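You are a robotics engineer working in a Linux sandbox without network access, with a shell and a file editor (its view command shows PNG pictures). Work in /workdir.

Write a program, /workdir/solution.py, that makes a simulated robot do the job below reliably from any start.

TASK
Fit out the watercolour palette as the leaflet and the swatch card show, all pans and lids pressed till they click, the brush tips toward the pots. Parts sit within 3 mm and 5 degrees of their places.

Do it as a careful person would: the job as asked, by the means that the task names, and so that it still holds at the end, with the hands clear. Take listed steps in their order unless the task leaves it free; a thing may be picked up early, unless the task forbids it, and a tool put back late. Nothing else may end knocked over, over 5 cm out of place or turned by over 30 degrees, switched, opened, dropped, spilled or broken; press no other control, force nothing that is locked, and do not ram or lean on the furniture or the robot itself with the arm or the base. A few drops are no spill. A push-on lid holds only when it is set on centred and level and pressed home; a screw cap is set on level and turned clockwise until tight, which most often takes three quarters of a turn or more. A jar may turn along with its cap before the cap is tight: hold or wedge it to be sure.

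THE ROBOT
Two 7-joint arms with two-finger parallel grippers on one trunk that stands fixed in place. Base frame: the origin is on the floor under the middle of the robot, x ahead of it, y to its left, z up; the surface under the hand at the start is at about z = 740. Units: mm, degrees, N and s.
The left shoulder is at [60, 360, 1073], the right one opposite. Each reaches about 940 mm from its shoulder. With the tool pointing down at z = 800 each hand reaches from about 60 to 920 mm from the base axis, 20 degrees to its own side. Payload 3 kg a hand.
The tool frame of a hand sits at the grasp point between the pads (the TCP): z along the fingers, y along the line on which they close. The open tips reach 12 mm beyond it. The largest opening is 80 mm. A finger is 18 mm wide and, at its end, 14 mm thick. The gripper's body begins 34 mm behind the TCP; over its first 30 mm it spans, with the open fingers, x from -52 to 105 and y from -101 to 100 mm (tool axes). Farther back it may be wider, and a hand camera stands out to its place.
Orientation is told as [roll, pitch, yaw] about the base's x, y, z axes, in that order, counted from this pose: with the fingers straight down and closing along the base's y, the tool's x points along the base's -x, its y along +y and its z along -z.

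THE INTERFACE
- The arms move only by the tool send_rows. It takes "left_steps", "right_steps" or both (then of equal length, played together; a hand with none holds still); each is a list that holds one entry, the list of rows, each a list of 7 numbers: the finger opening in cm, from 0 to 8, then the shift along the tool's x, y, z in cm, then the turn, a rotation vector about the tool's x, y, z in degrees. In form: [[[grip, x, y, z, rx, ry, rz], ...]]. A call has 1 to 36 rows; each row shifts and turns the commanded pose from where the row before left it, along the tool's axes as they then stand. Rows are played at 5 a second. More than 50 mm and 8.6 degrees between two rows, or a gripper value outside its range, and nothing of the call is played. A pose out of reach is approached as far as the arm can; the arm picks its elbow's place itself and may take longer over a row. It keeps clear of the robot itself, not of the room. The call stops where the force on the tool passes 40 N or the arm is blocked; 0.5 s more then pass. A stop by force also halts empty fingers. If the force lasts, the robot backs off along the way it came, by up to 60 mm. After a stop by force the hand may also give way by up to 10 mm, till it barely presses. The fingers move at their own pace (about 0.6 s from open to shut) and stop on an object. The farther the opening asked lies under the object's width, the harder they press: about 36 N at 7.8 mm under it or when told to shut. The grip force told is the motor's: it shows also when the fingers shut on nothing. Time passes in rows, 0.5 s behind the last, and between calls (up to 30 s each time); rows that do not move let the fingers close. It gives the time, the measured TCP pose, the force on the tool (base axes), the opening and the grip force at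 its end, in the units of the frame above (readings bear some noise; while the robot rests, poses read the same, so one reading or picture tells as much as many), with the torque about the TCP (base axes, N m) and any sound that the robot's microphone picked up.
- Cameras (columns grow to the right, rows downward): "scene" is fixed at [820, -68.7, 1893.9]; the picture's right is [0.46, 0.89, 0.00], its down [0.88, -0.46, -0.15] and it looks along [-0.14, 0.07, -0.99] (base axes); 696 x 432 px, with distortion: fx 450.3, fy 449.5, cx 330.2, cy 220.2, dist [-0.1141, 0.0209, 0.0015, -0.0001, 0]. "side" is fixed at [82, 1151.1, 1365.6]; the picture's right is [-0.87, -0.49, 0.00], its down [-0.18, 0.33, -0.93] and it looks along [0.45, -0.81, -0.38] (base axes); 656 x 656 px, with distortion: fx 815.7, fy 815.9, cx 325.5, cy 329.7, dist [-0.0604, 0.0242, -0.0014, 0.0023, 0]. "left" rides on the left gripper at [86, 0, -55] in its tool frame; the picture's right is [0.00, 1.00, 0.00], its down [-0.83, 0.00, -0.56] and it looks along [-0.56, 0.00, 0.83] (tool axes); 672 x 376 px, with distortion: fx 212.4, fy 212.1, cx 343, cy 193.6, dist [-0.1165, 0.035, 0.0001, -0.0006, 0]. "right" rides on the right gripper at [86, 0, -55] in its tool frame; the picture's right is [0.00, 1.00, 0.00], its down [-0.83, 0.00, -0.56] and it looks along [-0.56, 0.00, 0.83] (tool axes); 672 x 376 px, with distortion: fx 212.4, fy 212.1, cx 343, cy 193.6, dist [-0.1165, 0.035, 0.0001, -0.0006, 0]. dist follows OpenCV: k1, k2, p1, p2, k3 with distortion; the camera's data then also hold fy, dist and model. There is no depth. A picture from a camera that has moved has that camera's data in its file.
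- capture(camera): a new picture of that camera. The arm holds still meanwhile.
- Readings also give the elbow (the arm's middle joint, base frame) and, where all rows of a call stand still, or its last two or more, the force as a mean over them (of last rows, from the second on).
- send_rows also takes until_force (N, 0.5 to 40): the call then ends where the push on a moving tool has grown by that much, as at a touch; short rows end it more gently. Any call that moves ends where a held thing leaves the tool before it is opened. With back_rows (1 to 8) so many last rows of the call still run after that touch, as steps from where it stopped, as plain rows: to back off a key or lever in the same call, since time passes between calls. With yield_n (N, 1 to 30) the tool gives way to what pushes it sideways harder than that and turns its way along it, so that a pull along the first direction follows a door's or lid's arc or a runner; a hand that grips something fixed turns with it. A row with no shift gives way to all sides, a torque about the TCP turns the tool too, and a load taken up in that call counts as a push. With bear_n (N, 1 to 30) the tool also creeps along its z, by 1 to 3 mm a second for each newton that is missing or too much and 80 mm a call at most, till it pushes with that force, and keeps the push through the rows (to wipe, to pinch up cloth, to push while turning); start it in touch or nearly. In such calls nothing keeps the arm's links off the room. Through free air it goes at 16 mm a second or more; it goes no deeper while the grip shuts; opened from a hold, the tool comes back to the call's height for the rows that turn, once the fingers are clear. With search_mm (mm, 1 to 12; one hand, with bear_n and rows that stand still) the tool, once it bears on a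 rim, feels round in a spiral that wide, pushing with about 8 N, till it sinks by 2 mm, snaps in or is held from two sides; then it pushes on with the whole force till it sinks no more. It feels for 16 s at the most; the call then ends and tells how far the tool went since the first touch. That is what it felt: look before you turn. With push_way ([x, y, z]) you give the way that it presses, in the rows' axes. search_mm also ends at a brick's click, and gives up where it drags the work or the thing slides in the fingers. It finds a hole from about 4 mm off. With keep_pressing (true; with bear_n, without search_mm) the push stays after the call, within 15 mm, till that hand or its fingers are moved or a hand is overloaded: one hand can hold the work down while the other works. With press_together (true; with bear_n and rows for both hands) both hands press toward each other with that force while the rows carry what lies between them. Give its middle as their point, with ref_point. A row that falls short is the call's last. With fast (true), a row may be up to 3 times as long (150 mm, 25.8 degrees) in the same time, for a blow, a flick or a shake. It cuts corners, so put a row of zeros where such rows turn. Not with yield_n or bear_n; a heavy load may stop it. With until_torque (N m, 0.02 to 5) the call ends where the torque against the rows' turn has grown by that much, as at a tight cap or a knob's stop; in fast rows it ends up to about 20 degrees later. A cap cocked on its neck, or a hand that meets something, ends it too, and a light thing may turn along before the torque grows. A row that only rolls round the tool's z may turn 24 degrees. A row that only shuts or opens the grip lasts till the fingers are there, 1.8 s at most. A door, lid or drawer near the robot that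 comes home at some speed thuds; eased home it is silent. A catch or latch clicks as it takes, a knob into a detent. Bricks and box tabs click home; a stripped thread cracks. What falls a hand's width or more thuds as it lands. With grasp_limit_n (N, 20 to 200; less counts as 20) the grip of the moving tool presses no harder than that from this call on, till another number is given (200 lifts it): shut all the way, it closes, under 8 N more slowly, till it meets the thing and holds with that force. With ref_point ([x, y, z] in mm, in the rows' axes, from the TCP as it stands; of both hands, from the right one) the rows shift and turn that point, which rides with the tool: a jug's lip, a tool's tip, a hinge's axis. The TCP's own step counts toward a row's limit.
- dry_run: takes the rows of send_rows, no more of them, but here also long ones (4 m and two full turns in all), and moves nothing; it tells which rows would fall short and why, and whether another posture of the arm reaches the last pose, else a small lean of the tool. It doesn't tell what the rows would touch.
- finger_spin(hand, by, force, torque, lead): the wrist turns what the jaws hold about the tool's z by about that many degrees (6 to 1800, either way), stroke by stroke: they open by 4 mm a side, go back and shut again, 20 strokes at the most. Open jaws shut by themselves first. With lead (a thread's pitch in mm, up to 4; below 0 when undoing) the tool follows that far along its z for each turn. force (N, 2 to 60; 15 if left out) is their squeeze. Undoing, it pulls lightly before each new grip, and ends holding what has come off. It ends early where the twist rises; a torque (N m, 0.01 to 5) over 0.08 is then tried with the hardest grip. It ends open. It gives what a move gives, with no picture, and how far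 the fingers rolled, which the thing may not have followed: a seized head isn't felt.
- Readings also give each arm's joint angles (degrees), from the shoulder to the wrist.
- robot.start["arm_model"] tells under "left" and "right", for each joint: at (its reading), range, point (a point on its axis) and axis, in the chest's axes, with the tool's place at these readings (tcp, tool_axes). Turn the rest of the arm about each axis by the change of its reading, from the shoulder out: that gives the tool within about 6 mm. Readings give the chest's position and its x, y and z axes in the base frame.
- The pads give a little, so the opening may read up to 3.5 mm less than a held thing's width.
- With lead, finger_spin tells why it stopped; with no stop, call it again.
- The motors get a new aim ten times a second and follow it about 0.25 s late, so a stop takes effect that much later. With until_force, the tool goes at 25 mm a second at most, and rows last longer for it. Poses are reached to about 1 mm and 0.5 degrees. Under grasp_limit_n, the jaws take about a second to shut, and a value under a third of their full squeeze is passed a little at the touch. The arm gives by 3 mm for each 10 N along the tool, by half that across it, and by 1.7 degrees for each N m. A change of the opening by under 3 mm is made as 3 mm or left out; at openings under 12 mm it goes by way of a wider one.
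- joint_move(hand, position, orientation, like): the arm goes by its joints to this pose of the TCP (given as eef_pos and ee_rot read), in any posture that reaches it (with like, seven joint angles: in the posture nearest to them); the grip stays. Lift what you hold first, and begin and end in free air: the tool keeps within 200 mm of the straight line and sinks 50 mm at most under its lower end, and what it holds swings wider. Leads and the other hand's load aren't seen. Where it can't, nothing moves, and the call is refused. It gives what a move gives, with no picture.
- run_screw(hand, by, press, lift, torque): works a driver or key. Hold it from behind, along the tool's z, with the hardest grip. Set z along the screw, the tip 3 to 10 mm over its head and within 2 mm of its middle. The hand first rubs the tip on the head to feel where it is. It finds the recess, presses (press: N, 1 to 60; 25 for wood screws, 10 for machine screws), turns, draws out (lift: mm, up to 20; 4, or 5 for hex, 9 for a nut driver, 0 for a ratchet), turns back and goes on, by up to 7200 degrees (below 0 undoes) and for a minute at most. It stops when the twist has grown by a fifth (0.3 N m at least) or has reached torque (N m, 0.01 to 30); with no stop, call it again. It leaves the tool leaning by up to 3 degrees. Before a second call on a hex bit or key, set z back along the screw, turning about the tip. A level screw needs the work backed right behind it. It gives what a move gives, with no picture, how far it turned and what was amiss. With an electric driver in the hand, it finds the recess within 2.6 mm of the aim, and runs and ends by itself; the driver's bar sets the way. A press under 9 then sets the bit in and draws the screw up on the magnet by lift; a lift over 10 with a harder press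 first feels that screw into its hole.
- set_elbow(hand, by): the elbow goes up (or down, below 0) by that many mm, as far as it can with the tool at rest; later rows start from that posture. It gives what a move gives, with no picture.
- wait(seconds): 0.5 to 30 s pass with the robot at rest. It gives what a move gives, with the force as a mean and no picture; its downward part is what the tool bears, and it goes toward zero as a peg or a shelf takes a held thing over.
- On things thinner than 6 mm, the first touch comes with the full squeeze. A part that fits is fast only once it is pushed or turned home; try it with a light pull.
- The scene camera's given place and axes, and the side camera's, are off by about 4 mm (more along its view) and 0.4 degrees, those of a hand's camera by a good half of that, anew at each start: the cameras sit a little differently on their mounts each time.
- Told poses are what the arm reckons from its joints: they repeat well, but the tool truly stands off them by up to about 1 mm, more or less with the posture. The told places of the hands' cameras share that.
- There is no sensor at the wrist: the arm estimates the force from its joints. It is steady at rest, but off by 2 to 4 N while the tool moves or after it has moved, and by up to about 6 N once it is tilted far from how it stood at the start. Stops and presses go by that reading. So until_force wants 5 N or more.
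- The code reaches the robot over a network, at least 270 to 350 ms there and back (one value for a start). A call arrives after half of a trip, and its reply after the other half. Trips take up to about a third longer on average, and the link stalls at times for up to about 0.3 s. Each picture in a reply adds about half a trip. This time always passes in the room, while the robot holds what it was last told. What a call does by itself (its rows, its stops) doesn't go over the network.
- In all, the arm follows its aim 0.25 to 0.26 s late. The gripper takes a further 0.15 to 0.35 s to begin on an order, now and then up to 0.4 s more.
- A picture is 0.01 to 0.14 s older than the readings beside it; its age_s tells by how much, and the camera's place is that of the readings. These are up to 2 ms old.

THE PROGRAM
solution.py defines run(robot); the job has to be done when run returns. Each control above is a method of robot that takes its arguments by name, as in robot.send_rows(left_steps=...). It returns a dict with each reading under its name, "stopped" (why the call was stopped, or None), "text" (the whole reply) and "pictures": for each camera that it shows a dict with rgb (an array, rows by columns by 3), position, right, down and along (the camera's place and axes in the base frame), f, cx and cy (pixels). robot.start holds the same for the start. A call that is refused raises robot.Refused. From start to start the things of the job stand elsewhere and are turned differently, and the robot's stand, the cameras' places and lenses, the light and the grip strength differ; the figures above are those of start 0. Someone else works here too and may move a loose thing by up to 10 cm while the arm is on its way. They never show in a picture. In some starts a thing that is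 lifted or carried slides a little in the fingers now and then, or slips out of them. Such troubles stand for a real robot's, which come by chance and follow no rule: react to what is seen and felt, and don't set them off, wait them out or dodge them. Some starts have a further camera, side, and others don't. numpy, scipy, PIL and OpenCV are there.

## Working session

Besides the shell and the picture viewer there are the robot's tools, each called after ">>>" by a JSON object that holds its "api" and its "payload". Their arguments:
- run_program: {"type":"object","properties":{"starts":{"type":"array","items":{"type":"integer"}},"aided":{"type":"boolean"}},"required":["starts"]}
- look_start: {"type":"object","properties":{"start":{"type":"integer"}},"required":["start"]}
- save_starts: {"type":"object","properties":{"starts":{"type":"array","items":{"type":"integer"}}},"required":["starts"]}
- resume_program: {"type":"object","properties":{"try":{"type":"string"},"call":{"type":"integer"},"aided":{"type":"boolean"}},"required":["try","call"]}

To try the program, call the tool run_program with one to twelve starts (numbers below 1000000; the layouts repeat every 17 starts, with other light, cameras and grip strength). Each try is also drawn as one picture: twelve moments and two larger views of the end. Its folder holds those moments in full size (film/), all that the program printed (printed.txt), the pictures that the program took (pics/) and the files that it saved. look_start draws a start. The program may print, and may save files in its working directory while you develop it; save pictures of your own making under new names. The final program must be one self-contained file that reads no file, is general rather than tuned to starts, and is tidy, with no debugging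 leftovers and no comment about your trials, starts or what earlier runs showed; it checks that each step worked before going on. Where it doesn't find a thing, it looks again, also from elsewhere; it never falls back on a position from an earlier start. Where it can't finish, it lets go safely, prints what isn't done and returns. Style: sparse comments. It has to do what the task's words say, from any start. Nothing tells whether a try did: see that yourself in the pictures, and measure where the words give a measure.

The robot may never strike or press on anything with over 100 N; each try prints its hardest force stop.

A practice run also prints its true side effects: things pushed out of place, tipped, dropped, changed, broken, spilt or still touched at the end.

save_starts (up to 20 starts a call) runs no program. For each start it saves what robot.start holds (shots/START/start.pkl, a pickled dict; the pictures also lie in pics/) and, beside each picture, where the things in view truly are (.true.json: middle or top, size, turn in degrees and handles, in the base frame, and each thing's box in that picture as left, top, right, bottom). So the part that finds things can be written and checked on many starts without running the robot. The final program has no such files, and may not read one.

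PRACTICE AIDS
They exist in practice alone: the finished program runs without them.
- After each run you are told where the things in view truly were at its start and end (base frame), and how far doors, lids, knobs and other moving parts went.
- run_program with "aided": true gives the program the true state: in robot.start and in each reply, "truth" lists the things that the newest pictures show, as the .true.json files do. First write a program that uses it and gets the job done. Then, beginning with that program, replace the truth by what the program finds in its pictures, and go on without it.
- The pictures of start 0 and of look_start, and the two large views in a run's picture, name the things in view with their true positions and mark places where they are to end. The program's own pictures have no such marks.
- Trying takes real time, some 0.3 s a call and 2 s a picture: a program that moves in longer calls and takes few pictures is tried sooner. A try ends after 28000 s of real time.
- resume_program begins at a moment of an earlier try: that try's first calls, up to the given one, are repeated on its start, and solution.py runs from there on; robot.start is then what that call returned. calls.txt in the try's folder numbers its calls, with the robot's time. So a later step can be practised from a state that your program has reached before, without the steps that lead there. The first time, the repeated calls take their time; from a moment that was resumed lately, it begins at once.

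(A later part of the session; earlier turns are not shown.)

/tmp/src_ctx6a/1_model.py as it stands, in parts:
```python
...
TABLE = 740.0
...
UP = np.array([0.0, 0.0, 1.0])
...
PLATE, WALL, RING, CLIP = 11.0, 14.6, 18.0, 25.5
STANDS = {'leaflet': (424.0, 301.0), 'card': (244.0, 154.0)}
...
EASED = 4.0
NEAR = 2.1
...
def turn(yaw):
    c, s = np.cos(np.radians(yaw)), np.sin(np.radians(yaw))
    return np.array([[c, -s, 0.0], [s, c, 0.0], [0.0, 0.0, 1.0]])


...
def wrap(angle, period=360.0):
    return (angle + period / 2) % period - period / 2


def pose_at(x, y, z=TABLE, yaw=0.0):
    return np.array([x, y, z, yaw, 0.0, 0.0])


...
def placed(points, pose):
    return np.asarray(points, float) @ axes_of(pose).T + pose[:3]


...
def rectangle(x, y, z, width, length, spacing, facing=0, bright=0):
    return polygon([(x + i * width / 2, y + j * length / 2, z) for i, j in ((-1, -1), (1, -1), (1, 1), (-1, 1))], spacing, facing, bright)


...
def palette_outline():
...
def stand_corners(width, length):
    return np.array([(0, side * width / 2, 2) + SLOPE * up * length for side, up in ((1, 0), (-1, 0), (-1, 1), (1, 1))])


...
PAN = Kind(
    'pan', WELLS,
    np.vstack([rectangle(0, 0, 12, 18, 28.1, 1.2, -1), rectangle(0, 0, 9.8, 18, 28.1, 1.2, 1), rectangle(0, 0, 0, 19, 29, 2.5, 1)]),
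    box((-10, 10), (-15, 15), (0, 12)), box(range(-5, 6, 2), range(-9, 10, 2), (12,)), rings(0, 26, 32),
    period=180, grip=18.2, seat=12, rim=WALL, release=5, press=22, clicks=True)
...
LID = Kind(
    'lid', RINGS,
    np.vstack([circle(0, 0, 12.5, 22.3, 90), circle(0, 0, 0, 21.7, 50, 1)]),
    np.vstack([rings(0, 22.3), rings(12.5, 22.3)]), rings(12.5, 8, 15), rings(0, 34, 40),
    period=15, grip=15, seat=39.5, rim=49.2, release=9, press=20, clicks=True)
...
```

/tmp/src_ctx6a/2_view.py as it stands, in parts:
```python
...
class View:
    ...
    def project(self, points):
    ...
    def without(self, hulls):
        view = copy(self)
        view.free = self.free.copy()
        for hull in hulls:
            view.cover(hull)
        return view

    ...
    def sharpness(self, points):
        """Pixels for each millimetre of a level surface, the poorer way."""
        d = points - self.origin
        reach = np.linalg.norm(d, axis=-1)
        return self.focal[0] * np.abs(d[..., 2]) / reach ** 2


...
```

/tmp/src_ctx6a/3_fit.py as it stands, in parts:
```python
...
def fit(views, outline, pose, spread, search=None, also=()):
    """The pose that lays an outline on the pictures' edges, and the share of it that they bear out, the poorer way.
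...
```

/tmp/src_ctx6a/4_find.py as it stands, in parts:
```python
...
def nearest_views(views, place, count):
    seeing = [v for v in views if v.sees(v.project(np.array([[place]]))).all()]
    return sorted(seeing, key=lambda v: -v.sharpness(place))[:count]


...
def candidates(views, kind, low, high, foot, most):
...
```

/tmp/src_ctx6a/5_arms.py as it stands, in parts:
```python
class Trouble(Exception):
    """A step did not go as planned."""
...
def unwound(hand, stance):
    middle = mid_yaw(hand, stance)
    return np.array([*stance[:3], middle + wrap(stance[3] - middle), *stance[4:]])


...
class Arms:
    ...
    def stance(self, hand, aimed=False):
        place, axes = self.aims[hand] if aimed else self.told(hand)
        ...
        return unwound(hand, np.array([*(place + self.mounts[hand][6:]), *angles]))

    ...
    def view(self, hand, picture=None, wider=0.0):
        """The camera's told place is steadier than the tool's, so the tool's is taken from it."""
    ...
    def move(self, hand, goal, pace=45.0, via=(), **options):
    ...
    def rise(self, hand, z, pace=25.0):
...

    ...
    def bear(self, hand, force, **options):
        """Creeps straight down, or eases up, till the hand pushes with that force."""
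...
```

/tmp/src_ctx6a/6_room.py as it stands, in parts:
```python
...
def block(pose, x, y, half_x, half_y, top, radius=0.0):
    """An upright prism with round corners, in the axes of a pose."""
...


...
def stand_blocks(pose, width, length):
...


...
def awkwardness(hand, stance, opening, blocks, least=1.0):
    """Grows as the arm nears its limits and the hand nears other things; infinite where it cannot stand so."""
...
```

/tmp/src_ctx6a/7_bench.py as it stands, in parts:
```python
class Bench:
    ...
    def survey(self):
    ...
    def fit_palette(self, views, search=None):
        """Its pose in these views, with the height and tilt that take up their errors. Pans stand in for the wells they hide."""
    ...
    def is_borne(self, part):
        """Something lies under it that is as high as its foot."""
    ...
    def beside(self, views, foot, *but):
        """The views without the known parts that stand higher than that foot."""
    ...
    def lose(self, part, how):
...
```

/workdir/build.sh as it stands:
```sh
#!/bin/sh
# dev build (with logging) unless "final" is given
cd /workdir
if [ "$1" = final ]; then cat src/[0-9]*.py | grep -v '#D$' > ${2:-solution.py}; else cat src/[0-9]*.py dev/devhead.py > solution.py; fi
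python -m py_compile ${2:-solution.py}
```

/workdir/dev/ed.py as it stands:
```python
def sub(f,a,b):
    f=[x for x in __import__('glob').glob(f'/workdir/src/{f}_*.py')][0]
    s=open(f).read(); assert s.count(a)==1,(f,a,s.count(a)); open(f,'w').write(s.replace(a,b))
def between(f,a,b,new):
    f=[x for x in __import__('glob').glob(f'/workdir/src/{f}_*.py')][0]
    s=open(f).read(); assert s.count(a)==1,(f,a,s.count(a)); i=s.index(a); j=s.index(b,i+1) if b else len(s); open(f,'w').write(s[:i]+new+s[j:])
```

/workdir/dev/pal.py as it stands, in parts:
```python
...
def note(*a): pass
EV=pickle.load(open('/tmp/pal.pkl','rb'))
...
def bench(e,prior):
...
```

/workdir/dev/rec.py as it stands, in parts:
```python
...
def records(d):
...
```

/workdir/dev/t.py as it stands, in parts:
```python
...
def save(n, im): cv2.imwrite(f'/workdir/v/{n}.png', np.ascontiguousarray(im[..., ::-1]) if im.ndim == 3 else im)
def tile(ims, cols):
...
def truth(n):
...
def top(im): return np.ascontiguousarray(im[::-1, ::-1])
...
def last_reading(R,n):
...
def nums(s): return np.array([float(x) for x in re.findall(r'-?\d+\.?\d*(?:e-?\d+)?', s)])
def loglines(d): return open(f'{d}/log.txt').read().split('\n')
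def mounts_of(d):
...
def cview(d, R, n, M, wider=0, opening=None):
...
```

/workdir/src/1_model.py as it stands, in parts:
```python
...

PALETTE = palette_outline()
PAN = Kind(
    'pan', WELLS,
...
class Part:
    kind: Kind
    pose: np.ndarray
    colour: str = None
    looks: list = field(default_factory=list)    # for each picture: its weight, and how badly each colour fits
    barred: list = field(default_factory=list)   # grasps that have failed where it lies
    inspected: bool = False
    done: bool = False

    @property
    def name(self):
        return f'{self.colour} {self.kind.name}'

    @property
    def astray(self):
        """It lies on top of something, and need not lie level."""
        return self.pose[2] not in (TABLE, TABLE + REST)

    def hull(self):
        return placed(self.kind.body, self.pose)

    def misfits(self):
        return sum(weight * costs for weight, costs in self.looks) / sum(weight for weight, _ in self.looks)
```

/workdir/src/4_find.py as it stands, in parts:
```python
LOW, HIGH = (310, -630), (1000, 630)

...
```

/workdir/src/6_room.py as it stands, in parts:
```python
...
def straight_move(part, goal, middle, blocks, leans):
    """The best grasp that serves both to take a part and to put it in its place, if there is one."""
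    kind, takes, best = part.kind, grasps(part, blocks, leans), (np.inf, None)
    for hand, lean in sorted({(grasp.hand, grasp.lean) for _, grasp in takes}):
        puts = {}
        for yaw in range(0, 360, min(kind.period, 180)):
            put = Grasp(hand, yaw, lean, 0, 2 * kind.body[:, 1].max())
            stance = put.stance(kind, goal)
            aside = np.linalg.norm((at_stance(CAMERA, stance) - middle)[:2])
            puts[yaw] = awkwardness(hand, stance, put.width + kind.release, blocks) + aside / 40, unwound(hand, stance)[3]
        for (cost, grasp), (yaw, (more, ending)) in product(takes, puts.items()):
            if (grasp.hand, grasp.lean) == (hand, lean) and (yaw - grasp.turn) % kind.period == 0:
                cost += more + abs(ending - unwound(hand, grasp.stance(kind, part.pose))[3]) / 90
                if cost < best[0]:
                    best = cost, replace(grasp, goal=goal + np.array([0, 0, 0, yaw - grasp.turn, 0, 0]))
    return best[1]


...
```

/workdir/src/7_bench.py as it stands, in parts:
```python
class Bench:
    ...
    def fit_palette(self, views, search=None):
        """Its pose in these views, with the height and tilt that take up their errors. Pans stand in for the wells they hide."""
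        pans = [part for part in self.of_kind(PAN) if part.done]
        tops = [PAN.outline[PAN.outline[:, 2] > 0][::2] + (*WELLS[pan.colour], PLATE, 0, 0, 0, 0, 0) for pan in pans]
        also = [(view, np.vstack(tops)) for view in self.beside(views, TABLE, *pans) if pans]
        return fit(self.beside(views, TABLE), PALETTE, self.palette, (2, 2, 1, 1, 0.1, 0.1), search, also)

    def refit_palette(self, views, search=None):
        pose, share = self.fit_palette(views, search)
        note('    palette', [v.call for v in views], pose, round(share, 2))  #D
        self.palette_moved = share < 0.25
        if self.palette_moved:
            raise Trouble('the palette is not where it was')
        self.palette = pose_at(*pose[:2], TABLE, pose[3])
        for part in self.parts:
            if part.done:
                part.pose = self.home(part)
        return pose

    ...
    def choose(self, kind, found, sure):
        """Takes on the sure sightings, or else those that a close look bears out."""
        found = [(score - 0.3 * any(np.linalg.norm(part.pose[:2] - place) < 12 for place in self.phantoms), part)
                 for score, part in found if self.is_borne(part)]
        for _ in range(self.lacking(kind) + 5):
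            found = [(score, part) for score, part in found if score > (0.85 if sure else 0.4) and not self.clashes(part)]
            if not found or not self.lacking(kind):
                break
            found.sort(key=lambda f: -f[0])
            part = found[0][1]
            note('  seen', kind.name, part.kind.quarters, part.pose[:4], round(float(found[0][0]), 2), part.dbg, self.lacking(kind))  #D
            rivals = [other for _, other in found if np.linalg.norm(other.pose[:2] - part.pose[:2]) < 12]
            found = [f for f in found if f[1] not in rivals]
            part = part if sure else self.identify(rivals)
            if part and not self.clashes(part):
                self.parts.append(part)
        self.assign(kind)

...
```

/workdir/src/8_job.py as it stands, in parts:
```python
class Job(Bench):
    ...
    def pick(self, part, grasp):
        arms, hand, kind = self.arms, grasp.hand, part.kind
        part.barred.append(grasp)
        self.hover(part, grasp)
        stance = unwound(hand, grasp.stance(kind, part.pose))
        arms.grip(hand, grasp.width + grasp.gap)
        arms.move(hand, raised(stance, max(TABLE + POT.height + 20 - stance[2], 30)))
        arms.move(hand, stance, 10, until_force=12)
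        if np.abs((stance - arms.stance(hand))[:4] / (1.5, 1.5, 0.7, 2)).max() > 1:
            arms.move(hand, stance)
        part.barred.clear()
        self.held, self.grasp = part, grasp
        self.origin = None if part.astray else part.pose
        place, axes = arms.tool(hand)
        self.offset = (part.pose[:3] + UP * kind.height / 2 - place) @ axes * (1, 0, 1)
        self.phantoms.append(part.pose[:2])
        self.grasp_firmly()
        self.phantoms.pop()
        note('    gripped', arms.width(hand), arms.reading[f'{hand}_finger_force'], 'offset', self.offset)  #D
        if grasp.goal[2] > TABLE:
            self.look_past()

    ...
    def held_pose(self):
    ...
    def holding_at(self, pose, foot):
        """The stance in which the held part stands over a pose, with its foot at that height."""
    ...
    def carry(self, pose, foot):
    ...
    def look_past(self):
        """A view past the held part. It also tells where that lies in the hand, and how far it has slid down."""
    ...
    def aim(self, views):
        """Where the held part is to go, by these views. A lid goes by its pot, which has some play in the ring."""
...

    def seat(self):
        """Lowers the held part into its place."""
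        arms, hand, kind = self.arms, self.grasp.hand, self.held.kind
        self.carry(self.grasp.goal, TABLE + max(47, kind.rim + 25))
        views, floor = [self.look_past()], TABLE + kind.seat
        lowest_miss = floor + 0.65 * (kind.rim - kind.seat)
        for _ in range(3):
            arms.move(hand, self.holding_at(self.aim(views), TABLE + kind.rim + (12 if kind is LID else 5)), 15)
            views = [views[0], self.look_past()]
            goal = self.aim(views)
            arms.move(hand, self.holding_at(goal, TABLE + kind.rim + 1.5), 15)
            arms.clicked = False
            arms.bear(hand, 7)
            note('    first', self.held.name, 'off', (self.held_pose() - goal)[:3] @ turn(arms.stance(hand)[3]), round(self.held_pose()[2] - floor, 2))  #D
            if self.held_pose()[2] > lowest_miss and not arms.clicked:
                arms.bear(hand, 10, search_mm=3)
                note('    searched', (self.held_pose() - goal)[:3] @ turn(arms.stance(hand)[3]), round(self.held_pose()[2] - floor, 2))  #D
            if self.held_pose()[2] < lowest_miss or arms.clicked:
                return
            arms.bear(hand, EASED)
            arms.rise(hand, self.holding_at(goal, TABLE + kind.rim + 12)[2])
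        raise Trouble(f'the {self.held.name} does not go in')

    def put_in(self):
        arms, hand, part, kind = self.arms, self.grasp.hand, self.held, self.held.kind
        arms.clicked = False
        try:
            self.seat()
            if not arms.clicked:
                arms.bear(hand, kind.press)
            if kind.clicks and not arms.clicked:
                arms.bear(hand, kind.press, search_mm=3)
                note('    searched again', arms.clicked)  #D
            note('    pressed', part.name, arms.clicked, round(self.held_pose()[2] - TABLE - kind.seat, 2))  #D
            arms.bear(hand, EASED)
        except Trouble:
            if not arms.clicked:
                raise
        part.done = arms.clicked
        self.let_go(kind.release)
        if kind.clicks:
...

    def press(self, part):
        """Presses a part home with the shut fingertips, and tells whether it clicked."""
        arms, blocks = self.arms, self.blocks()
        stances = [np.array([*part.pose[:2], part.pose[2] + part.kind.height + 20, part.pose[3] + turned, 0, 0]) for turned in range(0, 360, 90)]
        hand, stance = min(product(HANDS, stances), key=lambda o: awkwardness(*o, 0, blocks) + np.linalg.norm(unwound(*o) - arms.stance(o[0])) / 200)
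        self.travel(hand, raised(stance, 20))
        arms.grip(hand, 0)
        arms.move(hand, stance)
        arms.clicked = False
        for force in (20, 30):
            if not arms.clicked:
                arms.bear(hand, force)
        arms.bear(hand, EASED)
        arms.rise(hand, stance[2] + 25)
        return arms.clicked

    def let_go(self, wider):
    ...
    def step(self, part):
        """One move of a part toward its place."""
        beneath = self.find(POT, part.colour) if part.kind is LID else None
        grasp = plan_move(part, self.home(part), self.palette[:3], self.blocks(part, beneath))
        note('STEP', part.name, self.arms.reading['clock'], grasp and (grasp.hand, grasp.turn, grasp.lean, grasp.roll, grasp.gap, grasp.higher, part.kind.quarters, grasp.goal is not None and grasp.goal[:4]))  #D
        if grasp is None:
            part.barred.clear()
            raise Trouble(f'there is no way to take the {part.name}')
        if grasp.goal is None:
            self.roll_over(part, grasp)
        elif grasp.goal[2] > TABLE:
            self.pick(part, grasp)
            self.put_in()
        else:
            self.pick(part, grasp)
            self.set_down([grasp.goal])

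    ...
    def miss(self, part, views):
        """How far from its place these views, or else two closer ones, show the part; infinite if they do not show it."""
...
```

```bash
cd /workdir; grep -n "STEP\|TROUBLE\|seen\|identified\|colours\|pressed\|first\|searched" runs/018_start26/log.txt | cut -c1-190 | sed -n 18,110p
```

```text
73:  seen pan 0 [651.11 218.91 740.    88.67] 0.64 [0.32 0.4  1.81] 1
82:  identified 0 [651.42 218.91 740.    94.39   0.     0.  ] [0.51] 1.46
83:  colours [('brown', 0.3, 3.9), ('orange', 0.9, 3.0), ('yellow', 0.7, 3.0), ('grey', 0.0, 3.0), ('pink', 1.5, 3.0)]
84:STEP yellow pan 137.6 ('right', 0, 0, 0, 10.0, 0, 0, array([574.83, 141.97, 752.  , 457.23]))
106:    first yellow pan off [ 0.17 -1.22  2.36] 2.81
107:      reply 73 ['the right tool went since the first touch: [3.4, 0.2, -1.7]']
109:    searched [-0.05 -4.48  0.66] 1.12
111:      reply 75 ['the right tool went since the first touch: [2.4, -4.8, -1.1]']
113:    searched again False
114:    pressed yellow pan False 0.02
124:  colours [('brown', 0.3, 3.9), ('orange', 0.9, 2.6), ('yellow', 1.0, 2.6), ('grey', 0.0, 3.0), ('pink', 1.5, 3.0)]
132:TROUBLE 92 the orange pan is not where it was
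144:  seen pan 0 [441.41 483.62 740.    92.19] 1.17 [0.55 0.68 1.22] 1
154:  identified 0 [441.06 482.72 740.    91.66   0.     0.  ] [0.57 0.32] 1.13
155:  colours [('brown', 0.3, 3.6), ('yellow', 1.0, 2.4), ('grey', 0.0, 3.0), ('pink', 1.5, 3.0), ('orange', 1.1, 2.4)]
161:  colours [('brown', 0.3, 3.6), ('yellow', 1.1, 2.2), ('grey', 0.0, 3.0), ('pink', 1.5, 3.0), ('orange', 1.1, 2.2)]
162:STEP yellow pan 308.6 ('left', 90, 0, 0, 10.0, 0, 0, array([580.  , 210.  , 740.  ,  93.28]))
176:  colours [('brown', 0.3, 3.6), ('yellow', 1.5, 2.0), ('grey', 0.0, 3.0), ('pink', 1.5, 3.0), ('orange', 1.1, 2.0)]
177:STEP yellow pan 339.5 ('right', 0, 0, 0, 10.0, 0, 0, array([575.34, 141.23, 752.  , 457.05]))
199:    first yellow pan off [ 0.29 -0.12  1.6 ] 1.35
201:      reply 144 ['the right tool went since the first touch: [-3.0, -9.1, -1.0]']
203:    searched again False
204:    pressed yellow pan False 0.05
212:TROUBLE 153 stopped in row 3 (right hand): the force on the tool passed its limit at 40 N (the readings are from after the stop); the commanded pose is now the measured one
213:  colours [('brown', 0.3, 3.6), ('yellow', 1.4, 2.0), ('grey', 0.0, 3.0), ('pink', 1.5, 3.0), ('orange', 1.1, 2.0)]
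214:STEP yellow pan 399.4 ('left', 90, 0, 0, 10.0, 0, 0, array([580. , 210. , 740. ,  97.2]))
220:TROUBLE 157 the yellow pan is not where it was
232:  seen pan 0 [575.33 120.16 754.6   97.22] 0.98 [0.64 0.61 1.29] 1
245:  identified 0 [575.8  121.24 754.25  96.73   2.97   2.94] [ 0.18  0.28 -0.39  0.04  0.14] 1.43
246:  colours [('brown', 0.3, 3.6), ('grey', 0.0, 3.0), ('pink', 1.5, 3.0), ('orange', 1.1, 2.3), ('yellow', 1.4, 2.3)]
247:STEP yellow pan 469.4 ('left', 90, 0, 0, 10.0, 0, 0, array([580.  , 210.  , 740.  ,  96.73]))
262:  colours [('brown', 0.3, 3.6), ('grey', 0.0, 3.0), ('pink', 1.5, 3.0), ('orange', 1.1, 2.1), ('yellow', 1.8, 2.1)]
263:STEP yellow pan 500.5 ('right', 0, 0, 0, 10.0, 0, 0, array([575.34, 141.3 , 752.  , 457.08]))
285:    first yellow pan off [ 0.65 -1.16  1.51] 1.64
287:      reply 206 ['the right tool went since the first touch: [-4.4, -8.1, -0.9]']
289:    searched again False
290:    pressed yellow pan False 0.55
299:  colours [('brown', 0.3, 3.6), ('grey', 0.0, 3.0), ('pink', 1.5, 3.0), ('orange', 1.1, 2.0), ('yellow', 1.7, 2.0)]
300:STEP yellow pan 562.6 ('left', 90, 0, 0, 10.0, 0, 0, array([580. , 210. , 740. ,  96.4]))
316:  colours [('brown', 0.3, 3.6), ('grey', 0.0, 3.0), ('pink', 1.5, 3.0), ('orange', 1.1, 1.9), ('yellow', 2.0, 1.9)]
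317:STEP yellow pan 596.9 ('right', 0, 0, 0, 10.0, 0, 0, array([578.18, 138.1 , 752.  , 457.18]))
339:    first yellow pan off [ 0.88 -0.66  1.18] 1.04
341:      reply 250 ['the right tool went since the first touch: [-4.1, -2.5, -2.2]']
343:    searched again False
344:    pressed yellow pan False -1.36
354:  colours [('brown', 0.3, 3.6), ('grey', 0.0, 3.0), ('pink', 1.5, 3.0), ('orange', 1.1, 1.9), ('yellow', 1.9, 1.9)]
355:STEP yellow pan 669.3 ('left', 90, 0, 0, 10.0, 0, 0, array([580. , 210. , 740. , 100.1]))
361:TROUBLE 265 the yellow pan is not where it was
376:  seen pan 2 [575.57 136.35 754.6   97.95] 1.06 [0.66 0.75 2.8 ] 1
391:  identified 2 [576.03 134.45 754.62  96.72  -9.2   -2.81] [ 0.23  0.08  0.23  0.09 -0.4 ] 2.74
392:  seen pan 0 [528.59 107.21 746.    98.04] 0.83 [0.8  0.52 3.7 ] 1
409:  identified 0 [525.07 109.19 751.56  96.12  15.2    1.86] [-0.32 -0.58 -0.19 -0.59 -0.84 -0.62] 3.76
410:  seen pan 2 [531.25 134.3  751.    97.11] 0.82 [0.72 0.51 0.09] 1
424:  identified 0 [522.01 135.8  751.19  96.76  15.24   1.14] [-0.66 -0.17 -0.62 -0.16 -0.83 -0.58] 3.61
425:  seen pan 0 [531.71  80.68 746.    97.87] 0.69 [0.78 0.5  3.88] 1
438:  identified 0 [527.87  82.37 751.05  97.34  14.33   2.73] [-0.46 -0.26 -0.66 -0.81 -0.62] 4.01
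439:  seen pan 2 [642.11 214.71 751.    94.11] 0.67 [0.53 0.49 2.85] 1
451:  identified 2 [641.05 213.79 754.6   94.93   0.     0.  ] [-0.34 -0.34 -0.47 -0.35] 2.85
452:  seen pan 2 [588.39  65.76 751.    97.87] 0.65 [0.73 0.49 0.04] 1
463:  identified 0 [587.49  63.67 746.17  96.94  17.52   3.05] [-0.58 -0.22 -0.58] 3.75
470:  seen pan 2 [ 466.91 -386.04  754.6    90.4 ] 0.9 [0.66 0.64 7.93] 1
481:  identified 0 [ 472.33 -382.71  742.87   90.35   -0.9     1.28] [-0.4   0.22 -0.41] 9.19
482:  seen pan 2 [ 481.6  -401.44  751.    104.18] 0.52 [0.3  0.44 4.38] 1
492:  identified 2 [ 479.93 -401.56  754.6   108.11    0.      0.  ] [-0.22 -0.21] 4.27
493:  seen pan 1 [ 506.79 -577.59  740.     74.04] 0.44 [0.19 0.29 0.61] 1
502:  identified 1 [ 506.79 -577.59  740.     74.04    0.      0.  ] [-0.03] 0.61
508:  seen pan 2 [531.88  -6.46 754.6   97.76] 0.68 [0.64 0.66 0.1 ] 1
519:  identified 2 [536.92   0.32 751.73  97.3    2.12   0.23] [-0.47 -0.06 -0.92] 0.47
520:  seen pan 1 [495.74   0.8  751.    85.69] 0.57 [0.21 0.38 0.48] 1
531:  identified 1 [494.58  -1.46 754.6   86.53   0.     0.  ] [-0.13 -0.41 -0.02] 0.42
532:  seen pan 2 [534.54 -82.9  751.    -1.61] 0.56 [0.43 0.47 0.42] 1
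544:  identified 0 [541.57 -84.56 744.8   17.46  -4.87  -3.83] [-0.38 -0.12 -0.55 -0.34] 3.46
545:  seen pan 1 [464.74  -4.09 754.6   96.05] 0.56 [0.27 0.52 0.64] 1
559:  identified 1 [465.48  -2.04 751.    96.72   0.     0.  ] [-0.5  -0.23 -0.24 -0.24] 0.62
560:  seen pan 2 [528.84  17.9  754.6   97.37] 0.53 [0.59 0.63 0.04] 1
569:  identified 2 [528.84  17.9  754.6   97.37   0.     0.  ] [-0.48] 0.04
570:  seen pan 1 [ 443.44 -239.02  754.6   140.98] 0.52 [0.29 0.44 4.21] 1
582:  identified 1 [ 444.11 -237.48  751.    156.29    0.      0.  ] [-0.21 -0.19] 3.75
590:  seen pan 2 [531.97 257.38 754.6    9.86] 0.83 [0.38 0.65 0.09] 1
604:  identified 1 [531.01 256.02 751.    14.07   0.     0.  ] [-0.2  -0.2  -0.   -0.2  -0.01 -0.51] 0.09
605:  seen pan 0 [525.26  82.85 751.    94.76] 0.59 [0.71 0.76 4.13] 1
617:  identified 0 [528.37  82.56 750.82  97.42  13.54  -0.62] [-0.31 -0.45 -0.62 -0.55] 4.0
618:  seen pan 2 [528.81 285.48 751.    -0.67] 0.52 [0.19 0.34 0.03] 1
630:  identified 2 [526.94 284.12 754.6   -0.4    0.     0.  ] [-0. -0.] 0.03
631:  seen pan 2 [536.9  236.62 754.6  104.75] 0.52 [0.26 0.44 3.6 ] 1
648:  identified 1 [530.52 242.73 754.6  136.59   0.     0.  ] [-0.18 -0.07 -0.13 -0.2  -0.18 -0.2 ] 1.45
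649:  seen pan 2 [468.89   9.32 754.6  110.58] 0.48 [0.18 0.31 0.28] 1
660:  identified 2 [468.89   9.32 754.6  110.58   0.     0.  ] [-0.01 -0.26 -0.26] 0.28
661:  seen pan 2 [457.49  90.3  754.6  120.25] 0.44 [0.18 0.29 0.44] 1
672:  identified 2 [457.49  90.3  754.6  120.25   0.     0.  ] [-0.02 -0.02 -0.22] 0.44
678:  seen pan 0 [518.62 346.03 746.    55.05] 0.71 [0.61 0.59 9.65] 1
692:  identified 0 [520.77 344.66 742.33  55.18   5.96  -1.37] [ 0.14 -0.48 -0.46 -0.48 -0.46 -0.48] 9.48
693:  seen pan 1 [522.02 315.83 754.6    0.61] 0.49 [0.16 0.33 0.11] 1
```

```bash
cd /workdir; for d in runs/01[0-8]_start*; do [ -f $d/log.txt ] && grep -H -A12 "pressed .* \(pan\|lid\) False\|searched again" $d/log.txt | grep "pressed\|searched again\|bear [23]0 " | cut -c1-150; done | grep -v start26
```

```text
runs/010_start0/log.txt:    pressed orange pan False off [ 0.55 -0.06  0.65]
runs/010_start0/log.txt:    pressed red pan False off [ 0.18 -0.34 -0.08]
runs/011_start5/log.txt:    pressed blue lid False -24.65
runs/011_start5/log.txt-      bear 20 {} [475.7   13.38 780.5  211.     0.1    0.1 ] [1.7, -1.0, 19.0] False
runs/011_start5/log.txt-      bear 30 {} [475.7   13.38 780.4  211.    -0.1    0.  ] [1.3, -1.2, 30.2] False
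runs/011_start5/log.txt:    pressed blue lid False -24.35
runs/011_start5/log.txt-      bear 20 {} [ 475.96   15.5   780.03 -148.8    -0.1     0.3 ] [-1.6, 1.6, 19.8] False
runs/011_start5/log.txt-      bear 30 {} [ 475.96   15.6   779.93 -148.8    -0.2     0.6 ] [-0.3, 0.7, 30.3] False
runs/011_start5/log.txt:    pressed blue lid False -24.45
runs/011_start5/log.txt-      bear 20 {} [ 474.46   15.42  779.98 -149.6     0.1     0.8 ] [-2.9, -0.5, 19.8] False
runs/011_start5/log.txt-      bear 30 {} [ 474.46   15.52  779.88 -149.6    -0.      1.1 ] [-1.2, 0.5, 30.7] False
runs/013_start6/log.txt:    pressed yellow pan False 0.19
runs/013_start6/log.txt-      bear 20 {} [738.59 -47.32 779.33   3.6    0.4    0.  ] [-2.4, -2.9, 20.6] False
runs/013_start6/log.txt-      bear 30 {} [738.99 -47.12 779.03   3.8   -1.2   -0.2 ] [0.7, 0.5, 30.0] False
runs/018_start27/log.txt:    searched again True
runs/018_start27/log.txt-    pressed beige pan True -3.13
```

```bash
cd /workdir; cat runs/01[3-8]_start*/log.txt | grep "    first\|    searched \[\|    pressed\|searched again" | awk '/first/{if(l)print l; l=$2" "$3" first "$NF; next} /searched \[/{l=l" srch "$NF; next} /again/{l=l" again "$NF; next} /pressed/{l=l" pressed "$4" "$5}' | grep " pan " | grep "srch\|again\|False"; echo; cat runs/01[3-8]_start*/log.txt | grep "    first .* pan" | awk '{print $NF}' | sort -n | awk '{a[NR]=$1} END{for(p=0;p<=20;p++) printf "%s ", a[int(1+p/20*(NR-1))]; print ""}'
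```

```text
green pan first 3.35 srch -0.64 pressed True -0.64
yellow pan first 1.48 pressed False 0.19
pink pan first 3.5 srch 0.8 pressed True -1.1
purple pan first 3.25 srch 0.05 pressed True -1.25
grey pan first 2.49 srch -0.51 pressed True -1.89
brown pan first 1.85 srch 2.14
red pan first 2.12 srch -0.57 pressed True -2.28
brown pan first 3.74 srch 0.43 pressed True -0.67
red pan first 3.18 srch 3.18
red pan first 2.9 srch -0.99 pressed True -0.99
purple pan first 2.93 srch -1.37 pressed True -1.37
red pan first 2.75 srch 2.05
red pan first 2.62 srch -0.77 pressed True -1.97
pink pan first 2.42 srch -1.47 pressed True -1.47
purple pan first 2.98 srch -0.73 pressed True -2.33
purple pan first 3.38 srch 0.19 pressed True -1.01
yellow pan first 2.81 srch 1.12 again False pressed False 0.02
yellow pan first 1.35 again False pressed False 0.05
yellow pan first 1.64 again False pressed False 0.55
yellow pan first 1.04 again False pressed False -1.36
red pan first 2.82 srch 0.94 again False pressed False -0.07
pink pan first 2.03 srch -0.26 pressed True -0.26
beige pan first 1.65 again True pressed True -3.13
yellow pan first 3.43 srch 0.64 pressed True -0.46
red pan first 3.67 srch -0.92 pressed True -0.92
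pink pan first 2.98 srch -1.43 pressed True -1.43
brown pan first 2.02 srch 0.12 pressed True 0.12
grey pan first 2.72 srch -0.49 pressed True -0.49

-1.43 -0.83 -0.67 -0.44 -0.29 -0.18 -0.06 0.03 0.1 0.17 0.27 0.38 0.44 0.58 0.78 0.93 1.11 1.48 2.42 2.98 3.74 
```

```bash
cd /workdir; cp -r src /tmp/src_ctx7a; cat > /tmp/e1.py <<'E'
exec(open('/workdir/dev/ed.py').read())
sub(1,"PALETTE = palette_outline()\n","""# From afar the metal walls show dark against the plate; close up, glare and shadows leave only their top edges to go by.
PALETTE = palette_outline()
RIMS = np.vstack([rectangle(0, 0, PLATE, 285, 180, 2, 0, 1), PALETTE[PALETTE[:, 2] > PLATE] * (1, 1, 1, 1, 1, 1, 0, 0)])
""")
sub(1,"    inspected: bool = False\n","    misses: list = field(default_factory=list)   # the hands and yaws with which it has not gone in\n    inspected: bool = False\n")
sub(7,"fit(self.beside(views, TABLE), PALETTE, self.palette, (2, 2, 1, 1, 0.1, 0.1)","fit(self.beside(views, TABLE), RIMS, self.palette, (2, 2, 1, 1, 0.1, 0.1)")
sub(7,"share < 0.25\n        if self.palette_moved","share < 0.35\n        if self.palette_moved")
sub(6,"""            puts[yaw] = awkwardness(hand, stance, put.width + kind.release, blocks) + aside / 40, unwound(hand, stance)[3]""",
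"""            missed = sum(hand == other and abs(wrap(stance[3] - angle)) < 30 for other, angle in part.misses)
            puts[yaw] = awkwardness(hand, stance, put.width + kind.release, blocks) + aside / 40 + 5 * missed, unwound(hand, stance)[3]""")
between(8,"    def seat(self):","    def press(self, part):",'''    def seat(self):
        """Lowers the held part into its place, and tells whether it went in."""
        arms, hand, kind = self.arms, self.grasp.hand, self.held.kind
        self.carry(self.grasp.goal, TABLE + max(47, kind.rim + 25))
        views, floor = [self.look_past()], TABLE + kind.seat
        lowest_miss = floor + 0.65 * (kind.rim - kind.seat)
        for _ in range(2):
            arms.move(hand, self.holding_at(self.aim(views), TABLE + kind.rim + (12 if kind is LID else 5)), 15)
            views = [views[0], self.look_past()]
            goal = self.aim(views)
            arms.move(hand, self.holding_at(goal, TABLE + kind.rim + 1.5), 15)
            arms.bear(hand, 7)
            note('    first', self.held.name, 'off', (self.held_pose() - goal)[:3] @ turn(arms.stance(hand)[3]), round(self.held_pose()[2] - floor, 2))  #D
            if self.held_pose()[2] > lowest_miss and not arms.clicked:
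                arms.bear(hand, 10, search_mm=3)
                note('    searched', (self.held_pose() - goal)[:3] @ turn(arms.stance(hand)[3]), round(self.held_pose()[2] - floor, 2))  #D
            if self.held_pose()[2] < lowest_miss or arms.clicked:
                return True
            arms.bear(hand, EASED)
            arms.rise(hand, self.holding_at(goal, TABLE + max(47, kind.rim + 25))[2])
            views = [self.look_past()]
        return False

    def put_in(self):
        arms, hand, part, kind = self.arms, self.grasp.hand, self.held, self.held.kind
        arms.clicked = seated = False
        try:
            seated = self.seat()
            if seated:
                if not arms.clicked:
                    arms.bear(hand, kind.press)
                if kind.clicks and not arms.clicked:
                    arms.bear(hand, kind.press, search_mm=3)
                    note('    searched again', arms.clicked)  #D
                note('    pressed', part.name, arms.clicked, round(self.held_pose()[2] - TABLE - kind.seat, 2))  #D
                arms.bear(hand, EASED)
        except Trouble:
            if not arms.clicked:
                raise
        if not arms.clicked and (kind.clicks or not seated):
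            part.misses.append((hand, arms.stance(hand)[3]))
            self.palette_moved = True
            raise Trouble(f'the {part.name} does not go in')
        part.done = arms.clicked
        self.let_go(kind.release)
        if kind.clicks:
            part.done = arms.clicked or self.press(part)
        else:
            arms.rise(hand, arms.stance(hand)[2] + 30)
            part.done = self.miss(part, [arms.view(hand)]) < NEAR

''')
sub(8,"        arms.move(hand, stance)\n        arms.clicked = False","        arms.move(hand, stance, 10, until_force=12)\n        arms.clicked = False")
E
python /tmp/e1.py; grep -n "STEP\|TROUBLE\|seen\|identified\|colours" runs/018_start30/log.txt | cut -c1-200 | head -50
```

```text
56:  seen brush 0 [774.11 348.28 753.   250.91] 1.11 [0.59 0.55 0.59] 2
57:  seen brush 0 [814.24 334.24 753.   249.28] 0.92 [0.64 0.36 1.48] 1
58:  seen pot 0 [ 616.05 -366.81  740.      0.  ] 1.18 [0.73 0.61 3.26] 2
59:  seen pot 0 [ 453.21 -392.2   740.      0.  ] 1.04 [0.8  0.5  5.27] 1
60:  seen lid 0 [ 384.95 -159.09  740.      0.  ] 1.21 [0.69 0.72 4.11] 2
61:  seen lid 0 [ 875.64 -298.41  740.      0.  ] 0.87 [0.38 0.64 3.05] 1
62:  seen pan 0 [558.95 440.61 740.   135.71] 1.36 [0.77 0.66 1.3 ] 12
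63:  seen pan 0 [ 743.84 -392.78  740.    128.52] 1.32 [0.66 0.68 0.39] 11
64:  seen pan 0 [543.33 224.5  740.   114.36] 1.32 [0.6  0.72 0.22] 10
65:  seen pan 0 [ 521.62 -228.14  740.      0.91] 1.26 [0.61 0.67 0.39] 9
66:  seen pan 0 [ 619.47 -276.61  740.     92.65] 1.23 [0.62 0.68 1.51] 8
67:  seen pan 0 [770.41  63.25 740.    19.36] 1.21 [0.58 0.64 0.37] 7
68:  seen pan 0 [ 561.17 -481.79  740.     44.58] 1.17 [0.51 0.66 0.11] 6
69:  seen pan 0 [575.98 332.2  740.    17.35] 1.17 [0.6  0.66 1.82] 5
70:  seen pan 0 [614.93 259.4  740.   167.  ] 1.11 [0.55 0.62 1.28] 4
71:  seen pan 0 [ 967.37 -270.51  740.     90.57] 1.04 [0.55 0.61 2.32] 3
72:  seen pan 0 [ 692.52 -320.31  740.     95.64] 1.02 [0.51 0.62 2.14] 2
73:  seen pan 0 [613.57 384.35 740.   152.76] 0.94 [0.38 0.63 1.32] 1
74:  colours [('black', 0.4, 3.2), ('pink', 1.3, 3.3), ('yellow', 3.5, 3.3), ('red', 2.1, 3.4), ('grey', 1.3, 3.2)]
75:STEP yellow pan 98.5 None
76:TROUBLE 49 there is no way to take the yellow pan
77:  colours [('black', 0.4, 3.2), ('pink', 1.3, 3.3), ('yellow', 3.5, 3.3), ('red', 2.1, 3.4), ('grey', 1.3, 3.2)]
78:STEP yellow pan 98.5 None
79:TROUBLE 49 there is no way to take the yellow pan
80:  colours [('black', 0.4, 3.2), ('pink', 1.3, 3.3), ('yellow', 3.5, 3.3), ('red', 2.1, 3.4), ('grey', 1.3, 3.2)]
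81:STEP yellow pan 98.5 None
82:TROUBLE 49 there is no way to take the yellow pan
83:  colours [('black', 0.4, 3.2), ('pink', 1.3, 3.3), ('yellow', 3.5, 3.3), ('red', 2.1, 3.4), ('grey', 1.3, 3.2)]
84:STEP yellow pan 98.5 None
85:TROUBLE 49 there is no way to take the yellow pan
86:  colours [('black', 0.4, 3.2), ('pink', 1.3, 3.3), ('yellow', 3.5, 3.3), ('red', 2.1, 3.4), ('grey', 1.3, 3.2)]
87:STEP yellow pan 98.5 None
88:TROUBLE 49 there is no way to take the yellow pan
89:  colours [('black', 0.4, 3.2), ('pink', 1.3, 3.3), ('yellow', 3.5, 3.3), ('red', 2.1, 3.4), ('grey', 1.3, 3.2)]
90:STEP yellow pan 98.5 None
91:TROUBLE 49 there is no way to take the yellow pan
92:  colours [('black', 0.4, 3.2), ('pink', 1.3, 3.3), ('yellow', 3.5, 3.3), ('red', 2.1, 3.4), ('grey', 1.3, 3.2)]
93:STEP yellow pan 98.5 None
94:TROUBLE 49 there is no way to take the yellow pan
95:  colours [('black', 0.4, 3.2), ('pink', 1.3, 3.3), ('yellow', 3.5, 3.3), ('red', 2.1, 3.4), ('grey', 1.3, 3.2)]
96:STEP yellow pan 98.5 None
97:TROUBLE 49 there is no way to take the yellow pan
98:  colours [('black', 0.4, 3.2), ('pink', 1.3, 3.3), ('yellow', 3.5, 3.3), ('red', 2.1, 3.4), ('grey', 1.3, 3.2)]
99:STEP yellow pan 98.5 None
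100:TROUBLE 49 there is no way to take the yellow pan
101:  colours [('black', 0.4, 3.2), ('pink', 1.3, 3.3), ('yellow', 3.5, 3.3), ('red', 2.1, 3.4), ('grey', 1.3, 3.2)]
102:STEP yellow pan 98.5 None
103:TROUBLE 49 there is no way to take the yellow pan
104:  colours [('black', 0.4, 3.2), ('pink', 1.3, 3.3), ('yellow', 3.5, 3.3), ('red', 2.1, 3.4), ('grey', 1.3, 3.2)]
105:STEP orange pan 98.5 ('left', 180, 0, 0, 10.0, 0, 0, array([596.68,  23.02, 752.  , 203.51]))
```

```bash
cd /workdir; cat > dev/survey.py <<'E'
exec(open('/workdir/dev/t.py').read())
def survey_of(d):
    """A bench as it stood just before take_in, with the views."""
    L=loglines(d); R=records(d); M=mounts_of(d)
    end=next(i for i,l in enumerate(L) if l.startswith('  seen'))
    calls=[int(l.split()[2]) for l in L[:end] if l.startswith('      slack') and l.split()[2]!='0']
    vs=[cview(d,R,c,M) for c in calls]
    b=object.__new__(Bench); b.parts=[]; b.stands=[]; b.fixtures=[block(pose_at(0,0),0,0,5000,5000,0)]; b.phantoms=[]; b.leads=[]
    b.palette=nums([l for l in L if l.startswith('calibrated')][-1])[:6]
    for name,size in STANDS.items():
        p=nums([l for l in L[:end] if l.startswith(name+' [')][-1])[:6]; b.stands.append(placed(stand_corners(*size),p)); b.fixtures+=stand_blocks(p,*size)
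    return b,vs
E
cat > /tmp/t12.py <<'E'
exec(open('/workdir/dev/survey.py').read())
b,vs=survey_of('runs/018_start30'); print(len(vs)); T=truth(30); print(T['yellow pan'], b.stands)
ims=[]
for P in (T['yellow pan'],np.array([967.4,-270.5,746,90.6])):
    pose=pose_at(*P[:2],TABLE,P[3]); cl=[v.without(b.stands) for v in vs]
    near=nearest_views(cl,pose[:3],4); print([v.call for v in near],[round(float(v.sharpness(pose[:3])),2) for v in near])
    p,s=fit(near,PAN.outline,pose,(2,2,0,5,0,0),(3,3,2.5)); print(p,s)
    for v in near:
        c=v.project(pose[:3]+UP*6); im=cv2.getRectSubPix(v.rgb,(90,90),tuple(map(float,c))); ims.append(top(cv2.resize(im,None,fx=4,fy=4,interpolation=cv2.INTER_CUBIC)))
    while len(ims)%4: ims.append(0*ims[0])
    for pose,sup in candidates(cl,PAN,pose[:2]-40,pose[:2]+40,TABLE,2): print('  cand',pose,sup)
save('a',tile(ims,4))
E
python /tmp/t12.py
```

```text
19
[ 721. -253.  746.   26.] [array([[ 798.23,  209.39,  742.  ],
       [ 819.17, -214.09,  742.  ],
       [ 963.3 , -206.97, 1006.15],
       [ 942.36,  216.52, 1006.15]]), array([[ 867.59,  476.27,  742.  ],
       [ 933.87,  241.45,  742.  ],
       [1004.92,  261.5 ,  877.15],
       [ 938.65,  496.33,  877.15]])]
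[41, 15, 43, 38] [0.79, 0.51, 0.45, 0.43]
[ 722.72 -252.59  740.     22.94    0.      0.  ] 0.28655324779276375
  cand [ 737.  -254.   740.   172.5    0.     0. ] 0.18332975
  cand [ 722.  -252.   740.    22.5    0.     0. ] 0.17028806
[41] [0.56]
[ 967.44 -270.5   740.     91.28    0.      0.  ] 0.5990962318861146
  cand [ 966.4 -268.5  740.    82.5    0.     0. ] 0.54596025
  cand [ 937.4 -265.5  740.   172.5    0.     0. ] 0.23173401
```

View /workdir/v/a.png

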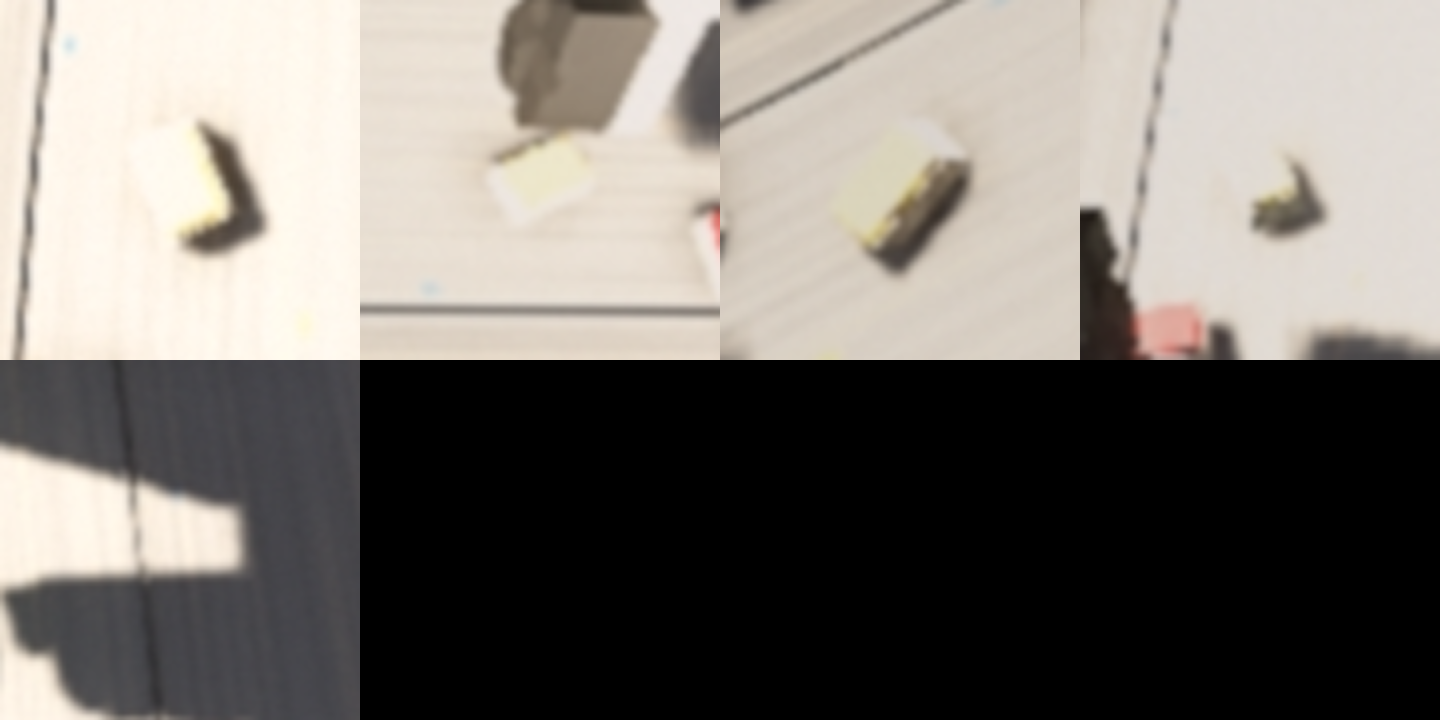

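```bash
cd /workdir; cat > /tmp/e2.py <<'E'
exec(open('/workdir/dev/ed.py').read())
sub(4,"(1000, 630)","(950, 630)")
sub(7,"""                 for score, part in found if self.is_borne(part)]""","""                 for score, part in found if self.is_borne(part) and len(part.looks) > sure]""")
sub(8,"""        if grasp is None:
            part.barred.clear()
            raise Trouble(f'there is no way to take the {part.name}')
""","""        if grasp is None and part.barred:
            part.barred.clear()
            raise Trouble(f'no grasp has worked on the {part.name}')
        if grasp is None:
            self.phantoms.append(part.pose[:2])
            self.lose(part, 'cannot be taken where it seems to be')
""")
E
python /tmp/e2.py; cat > /tmp/t13.py <<'E'
exec(open('/workdir/dev/pal.py').read())
# shares of the high views with RIMS
for d in sorted(glob.glob('runs/01[4678]_start*')):
    R=records(d); M=mounts_of(d); out=[]; done=[]
    for l in loglines(d):
        w=l.split()
        if l.startswith('    pressed') and (w[3]=='True' or w[2] in('pot','brush')) and (w[1],w[2]) not in done: done.append((w[1],w[2]))
        if l.startswith('    palette ['):
            calls=nums(l.split(']')[0]).astype(int); v=nums(l.split(']',1)[1])
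            if len(calls)==2 and last_reading(R,calls[0])[R[calls[0]][2]['camera']+'_eef_pos'][2]>835 and not any(e['d']==d and e['calls']==list(calls) for e in EV):
                b=bench(dict(done=done,name=None),pose_at(*v[:2],TABLE,v[3])); out.append((v[6],b.fit_palette([cview(d,R,c,M) for c in calls])[1]))
    print(d,np.array(out).T)
E
python /tmp/t13.py; ./build.sh
```

```text
runs/014_start18 [[0.56 0.57 0.57 0.58 0.57 0.58 0.58 0.57 0.58 0.57 0.58 0.57 0.57 0.57 0.57 0.57 0.57 0.65 0.63 0.62 0.62 0.62 0.63 0.62 0.62 0.62 0.62 0.62 0.62 0.62 0.62 0.62 0.62]
 [0.72 0.72 0.72 0.72 0.72 0.72 0.72 0.72 0.72 0.71 0.71 0.72 0.72 0.72 0.72 0.72 0.78 0.66 0.66 0.66 0.66 0.66 0.66 0.66 0.66 0.66 0.66 0.66 0.66 0.66 0.66 0.66 0.66]]
runs/014_start19 [[0.66 0.66 0.65 0.65 0.65 0.65 0.66 0.65 0.58 0.56 0.59 0.61 0.61 0.61 0.61 0.61 0.61 0.61 0.61 0.61 0.61 0.61 0.61 0.61 0.61 0.56 0.55 0.56 0.55 0.55 0.56 0.56 0.57
  0.54 0.53 0.64 0.64 0.65 0.65 0.64 0.64 0.65 0.64 0.64 0.64 0.64 0.64 0.64]
 [0.71 0.71 0.7  0.7  0.69 0.72 0.71 0.7  0.68 0.69 0.68 0.68 0.68 0.68 0.68 0.68 0.68 0.68 0.68 0.68 0.68 0.68 0.68 0.68 0.68 0.67 0.66 0.67 0.7  0.67 0.69 0.68 0.7
  0.69 0.71 0.73 0.72 0.73 0.73 0.73 0.73 0.73 0.73 0.73 0.73 0.73 0.73 0.73]]
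runs/014_start20 [[0.49 0.65 0.66 0.66 0.67 0.66 0.66 0.66 0.66 0.66 0.66 0.66 0.66 0.66 0.66 0.66 0.66 0.51 0.62 0.68 0.68 0.67 0.68 0.68 0.68 0.68 0.68 0.68 0.68 0.68 0.68 0.68 0.68
  0.68]
 [0.64 0.63 0.64 0.64 0.63 0.64 0.63 0.64 0.63 0.63 0.63 0.64 0.63 0.64 0.63 0.64 0.63 0.66 0.65 0.65 0.64 0.65 0.65 0.65 0.65 0.65 0.65 0.65 0.65 0.65 0.65 0.65 0.65
  0.65]]
runs/016_start21 []
runs/016_start22 [[0.59 0.56 0.57 0.5  0.56 0.55 0.63 0.65 0.59 0.6  0.67 0.69 0.68]
 [0.68 0.64 0.66 0.62 0.68 0.62 0.69 0.68 0.65 0.65 0.69 0.72 0.71]]
runs/017_start23 [[0.62 0.61 0.68 0.66 0.76 0.74 0.74 0.74 0.74 0.69 0.7  0.7 ]
 [0.7  0.68 0.7  0.69 0.76 0.74 0.73 0.76 0.77 0.77 0.74 0.72]]
runs/017_start24 [[0.59 0.58 0.58 0.59 0.69 0.67 0.68 0.63 0.65 0.59 0.65 0.67 0.63]
 [0.64 0.64 0.63 0.62 0.69 0.7  0.72 0.67 0.69 0.67 0.69 0.7  0.69]]
runs/018_start25 [[0.69 0.7 ]
 [0.74 0.75]]
runs/018_start26 [[0.55 0.52 0.54 0.58 0.55 0.59 0.58 0.59 0.62 0.58 0.64 0.65 0.64 0.65 0.65 0.65]
 [0.59 0.58 0.59 0.68 0.65 0.66 0.67 0.68 0.67 0.63 0.66 0.7  0.68 0.69 0.7  0.71]]
runs/018_start27 [[0.72]
 [0.76]]
runs/018_start28 [[0.68 0.61]
 [0.77 0.71]]
runs/018_start29 [[0.57 0.6  0.58]
 [0.58 0.58 0.6 ]]
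runs/018_start30 [[0.65 0.69 0.64]
 [0.69 0.73 0.69]]
```

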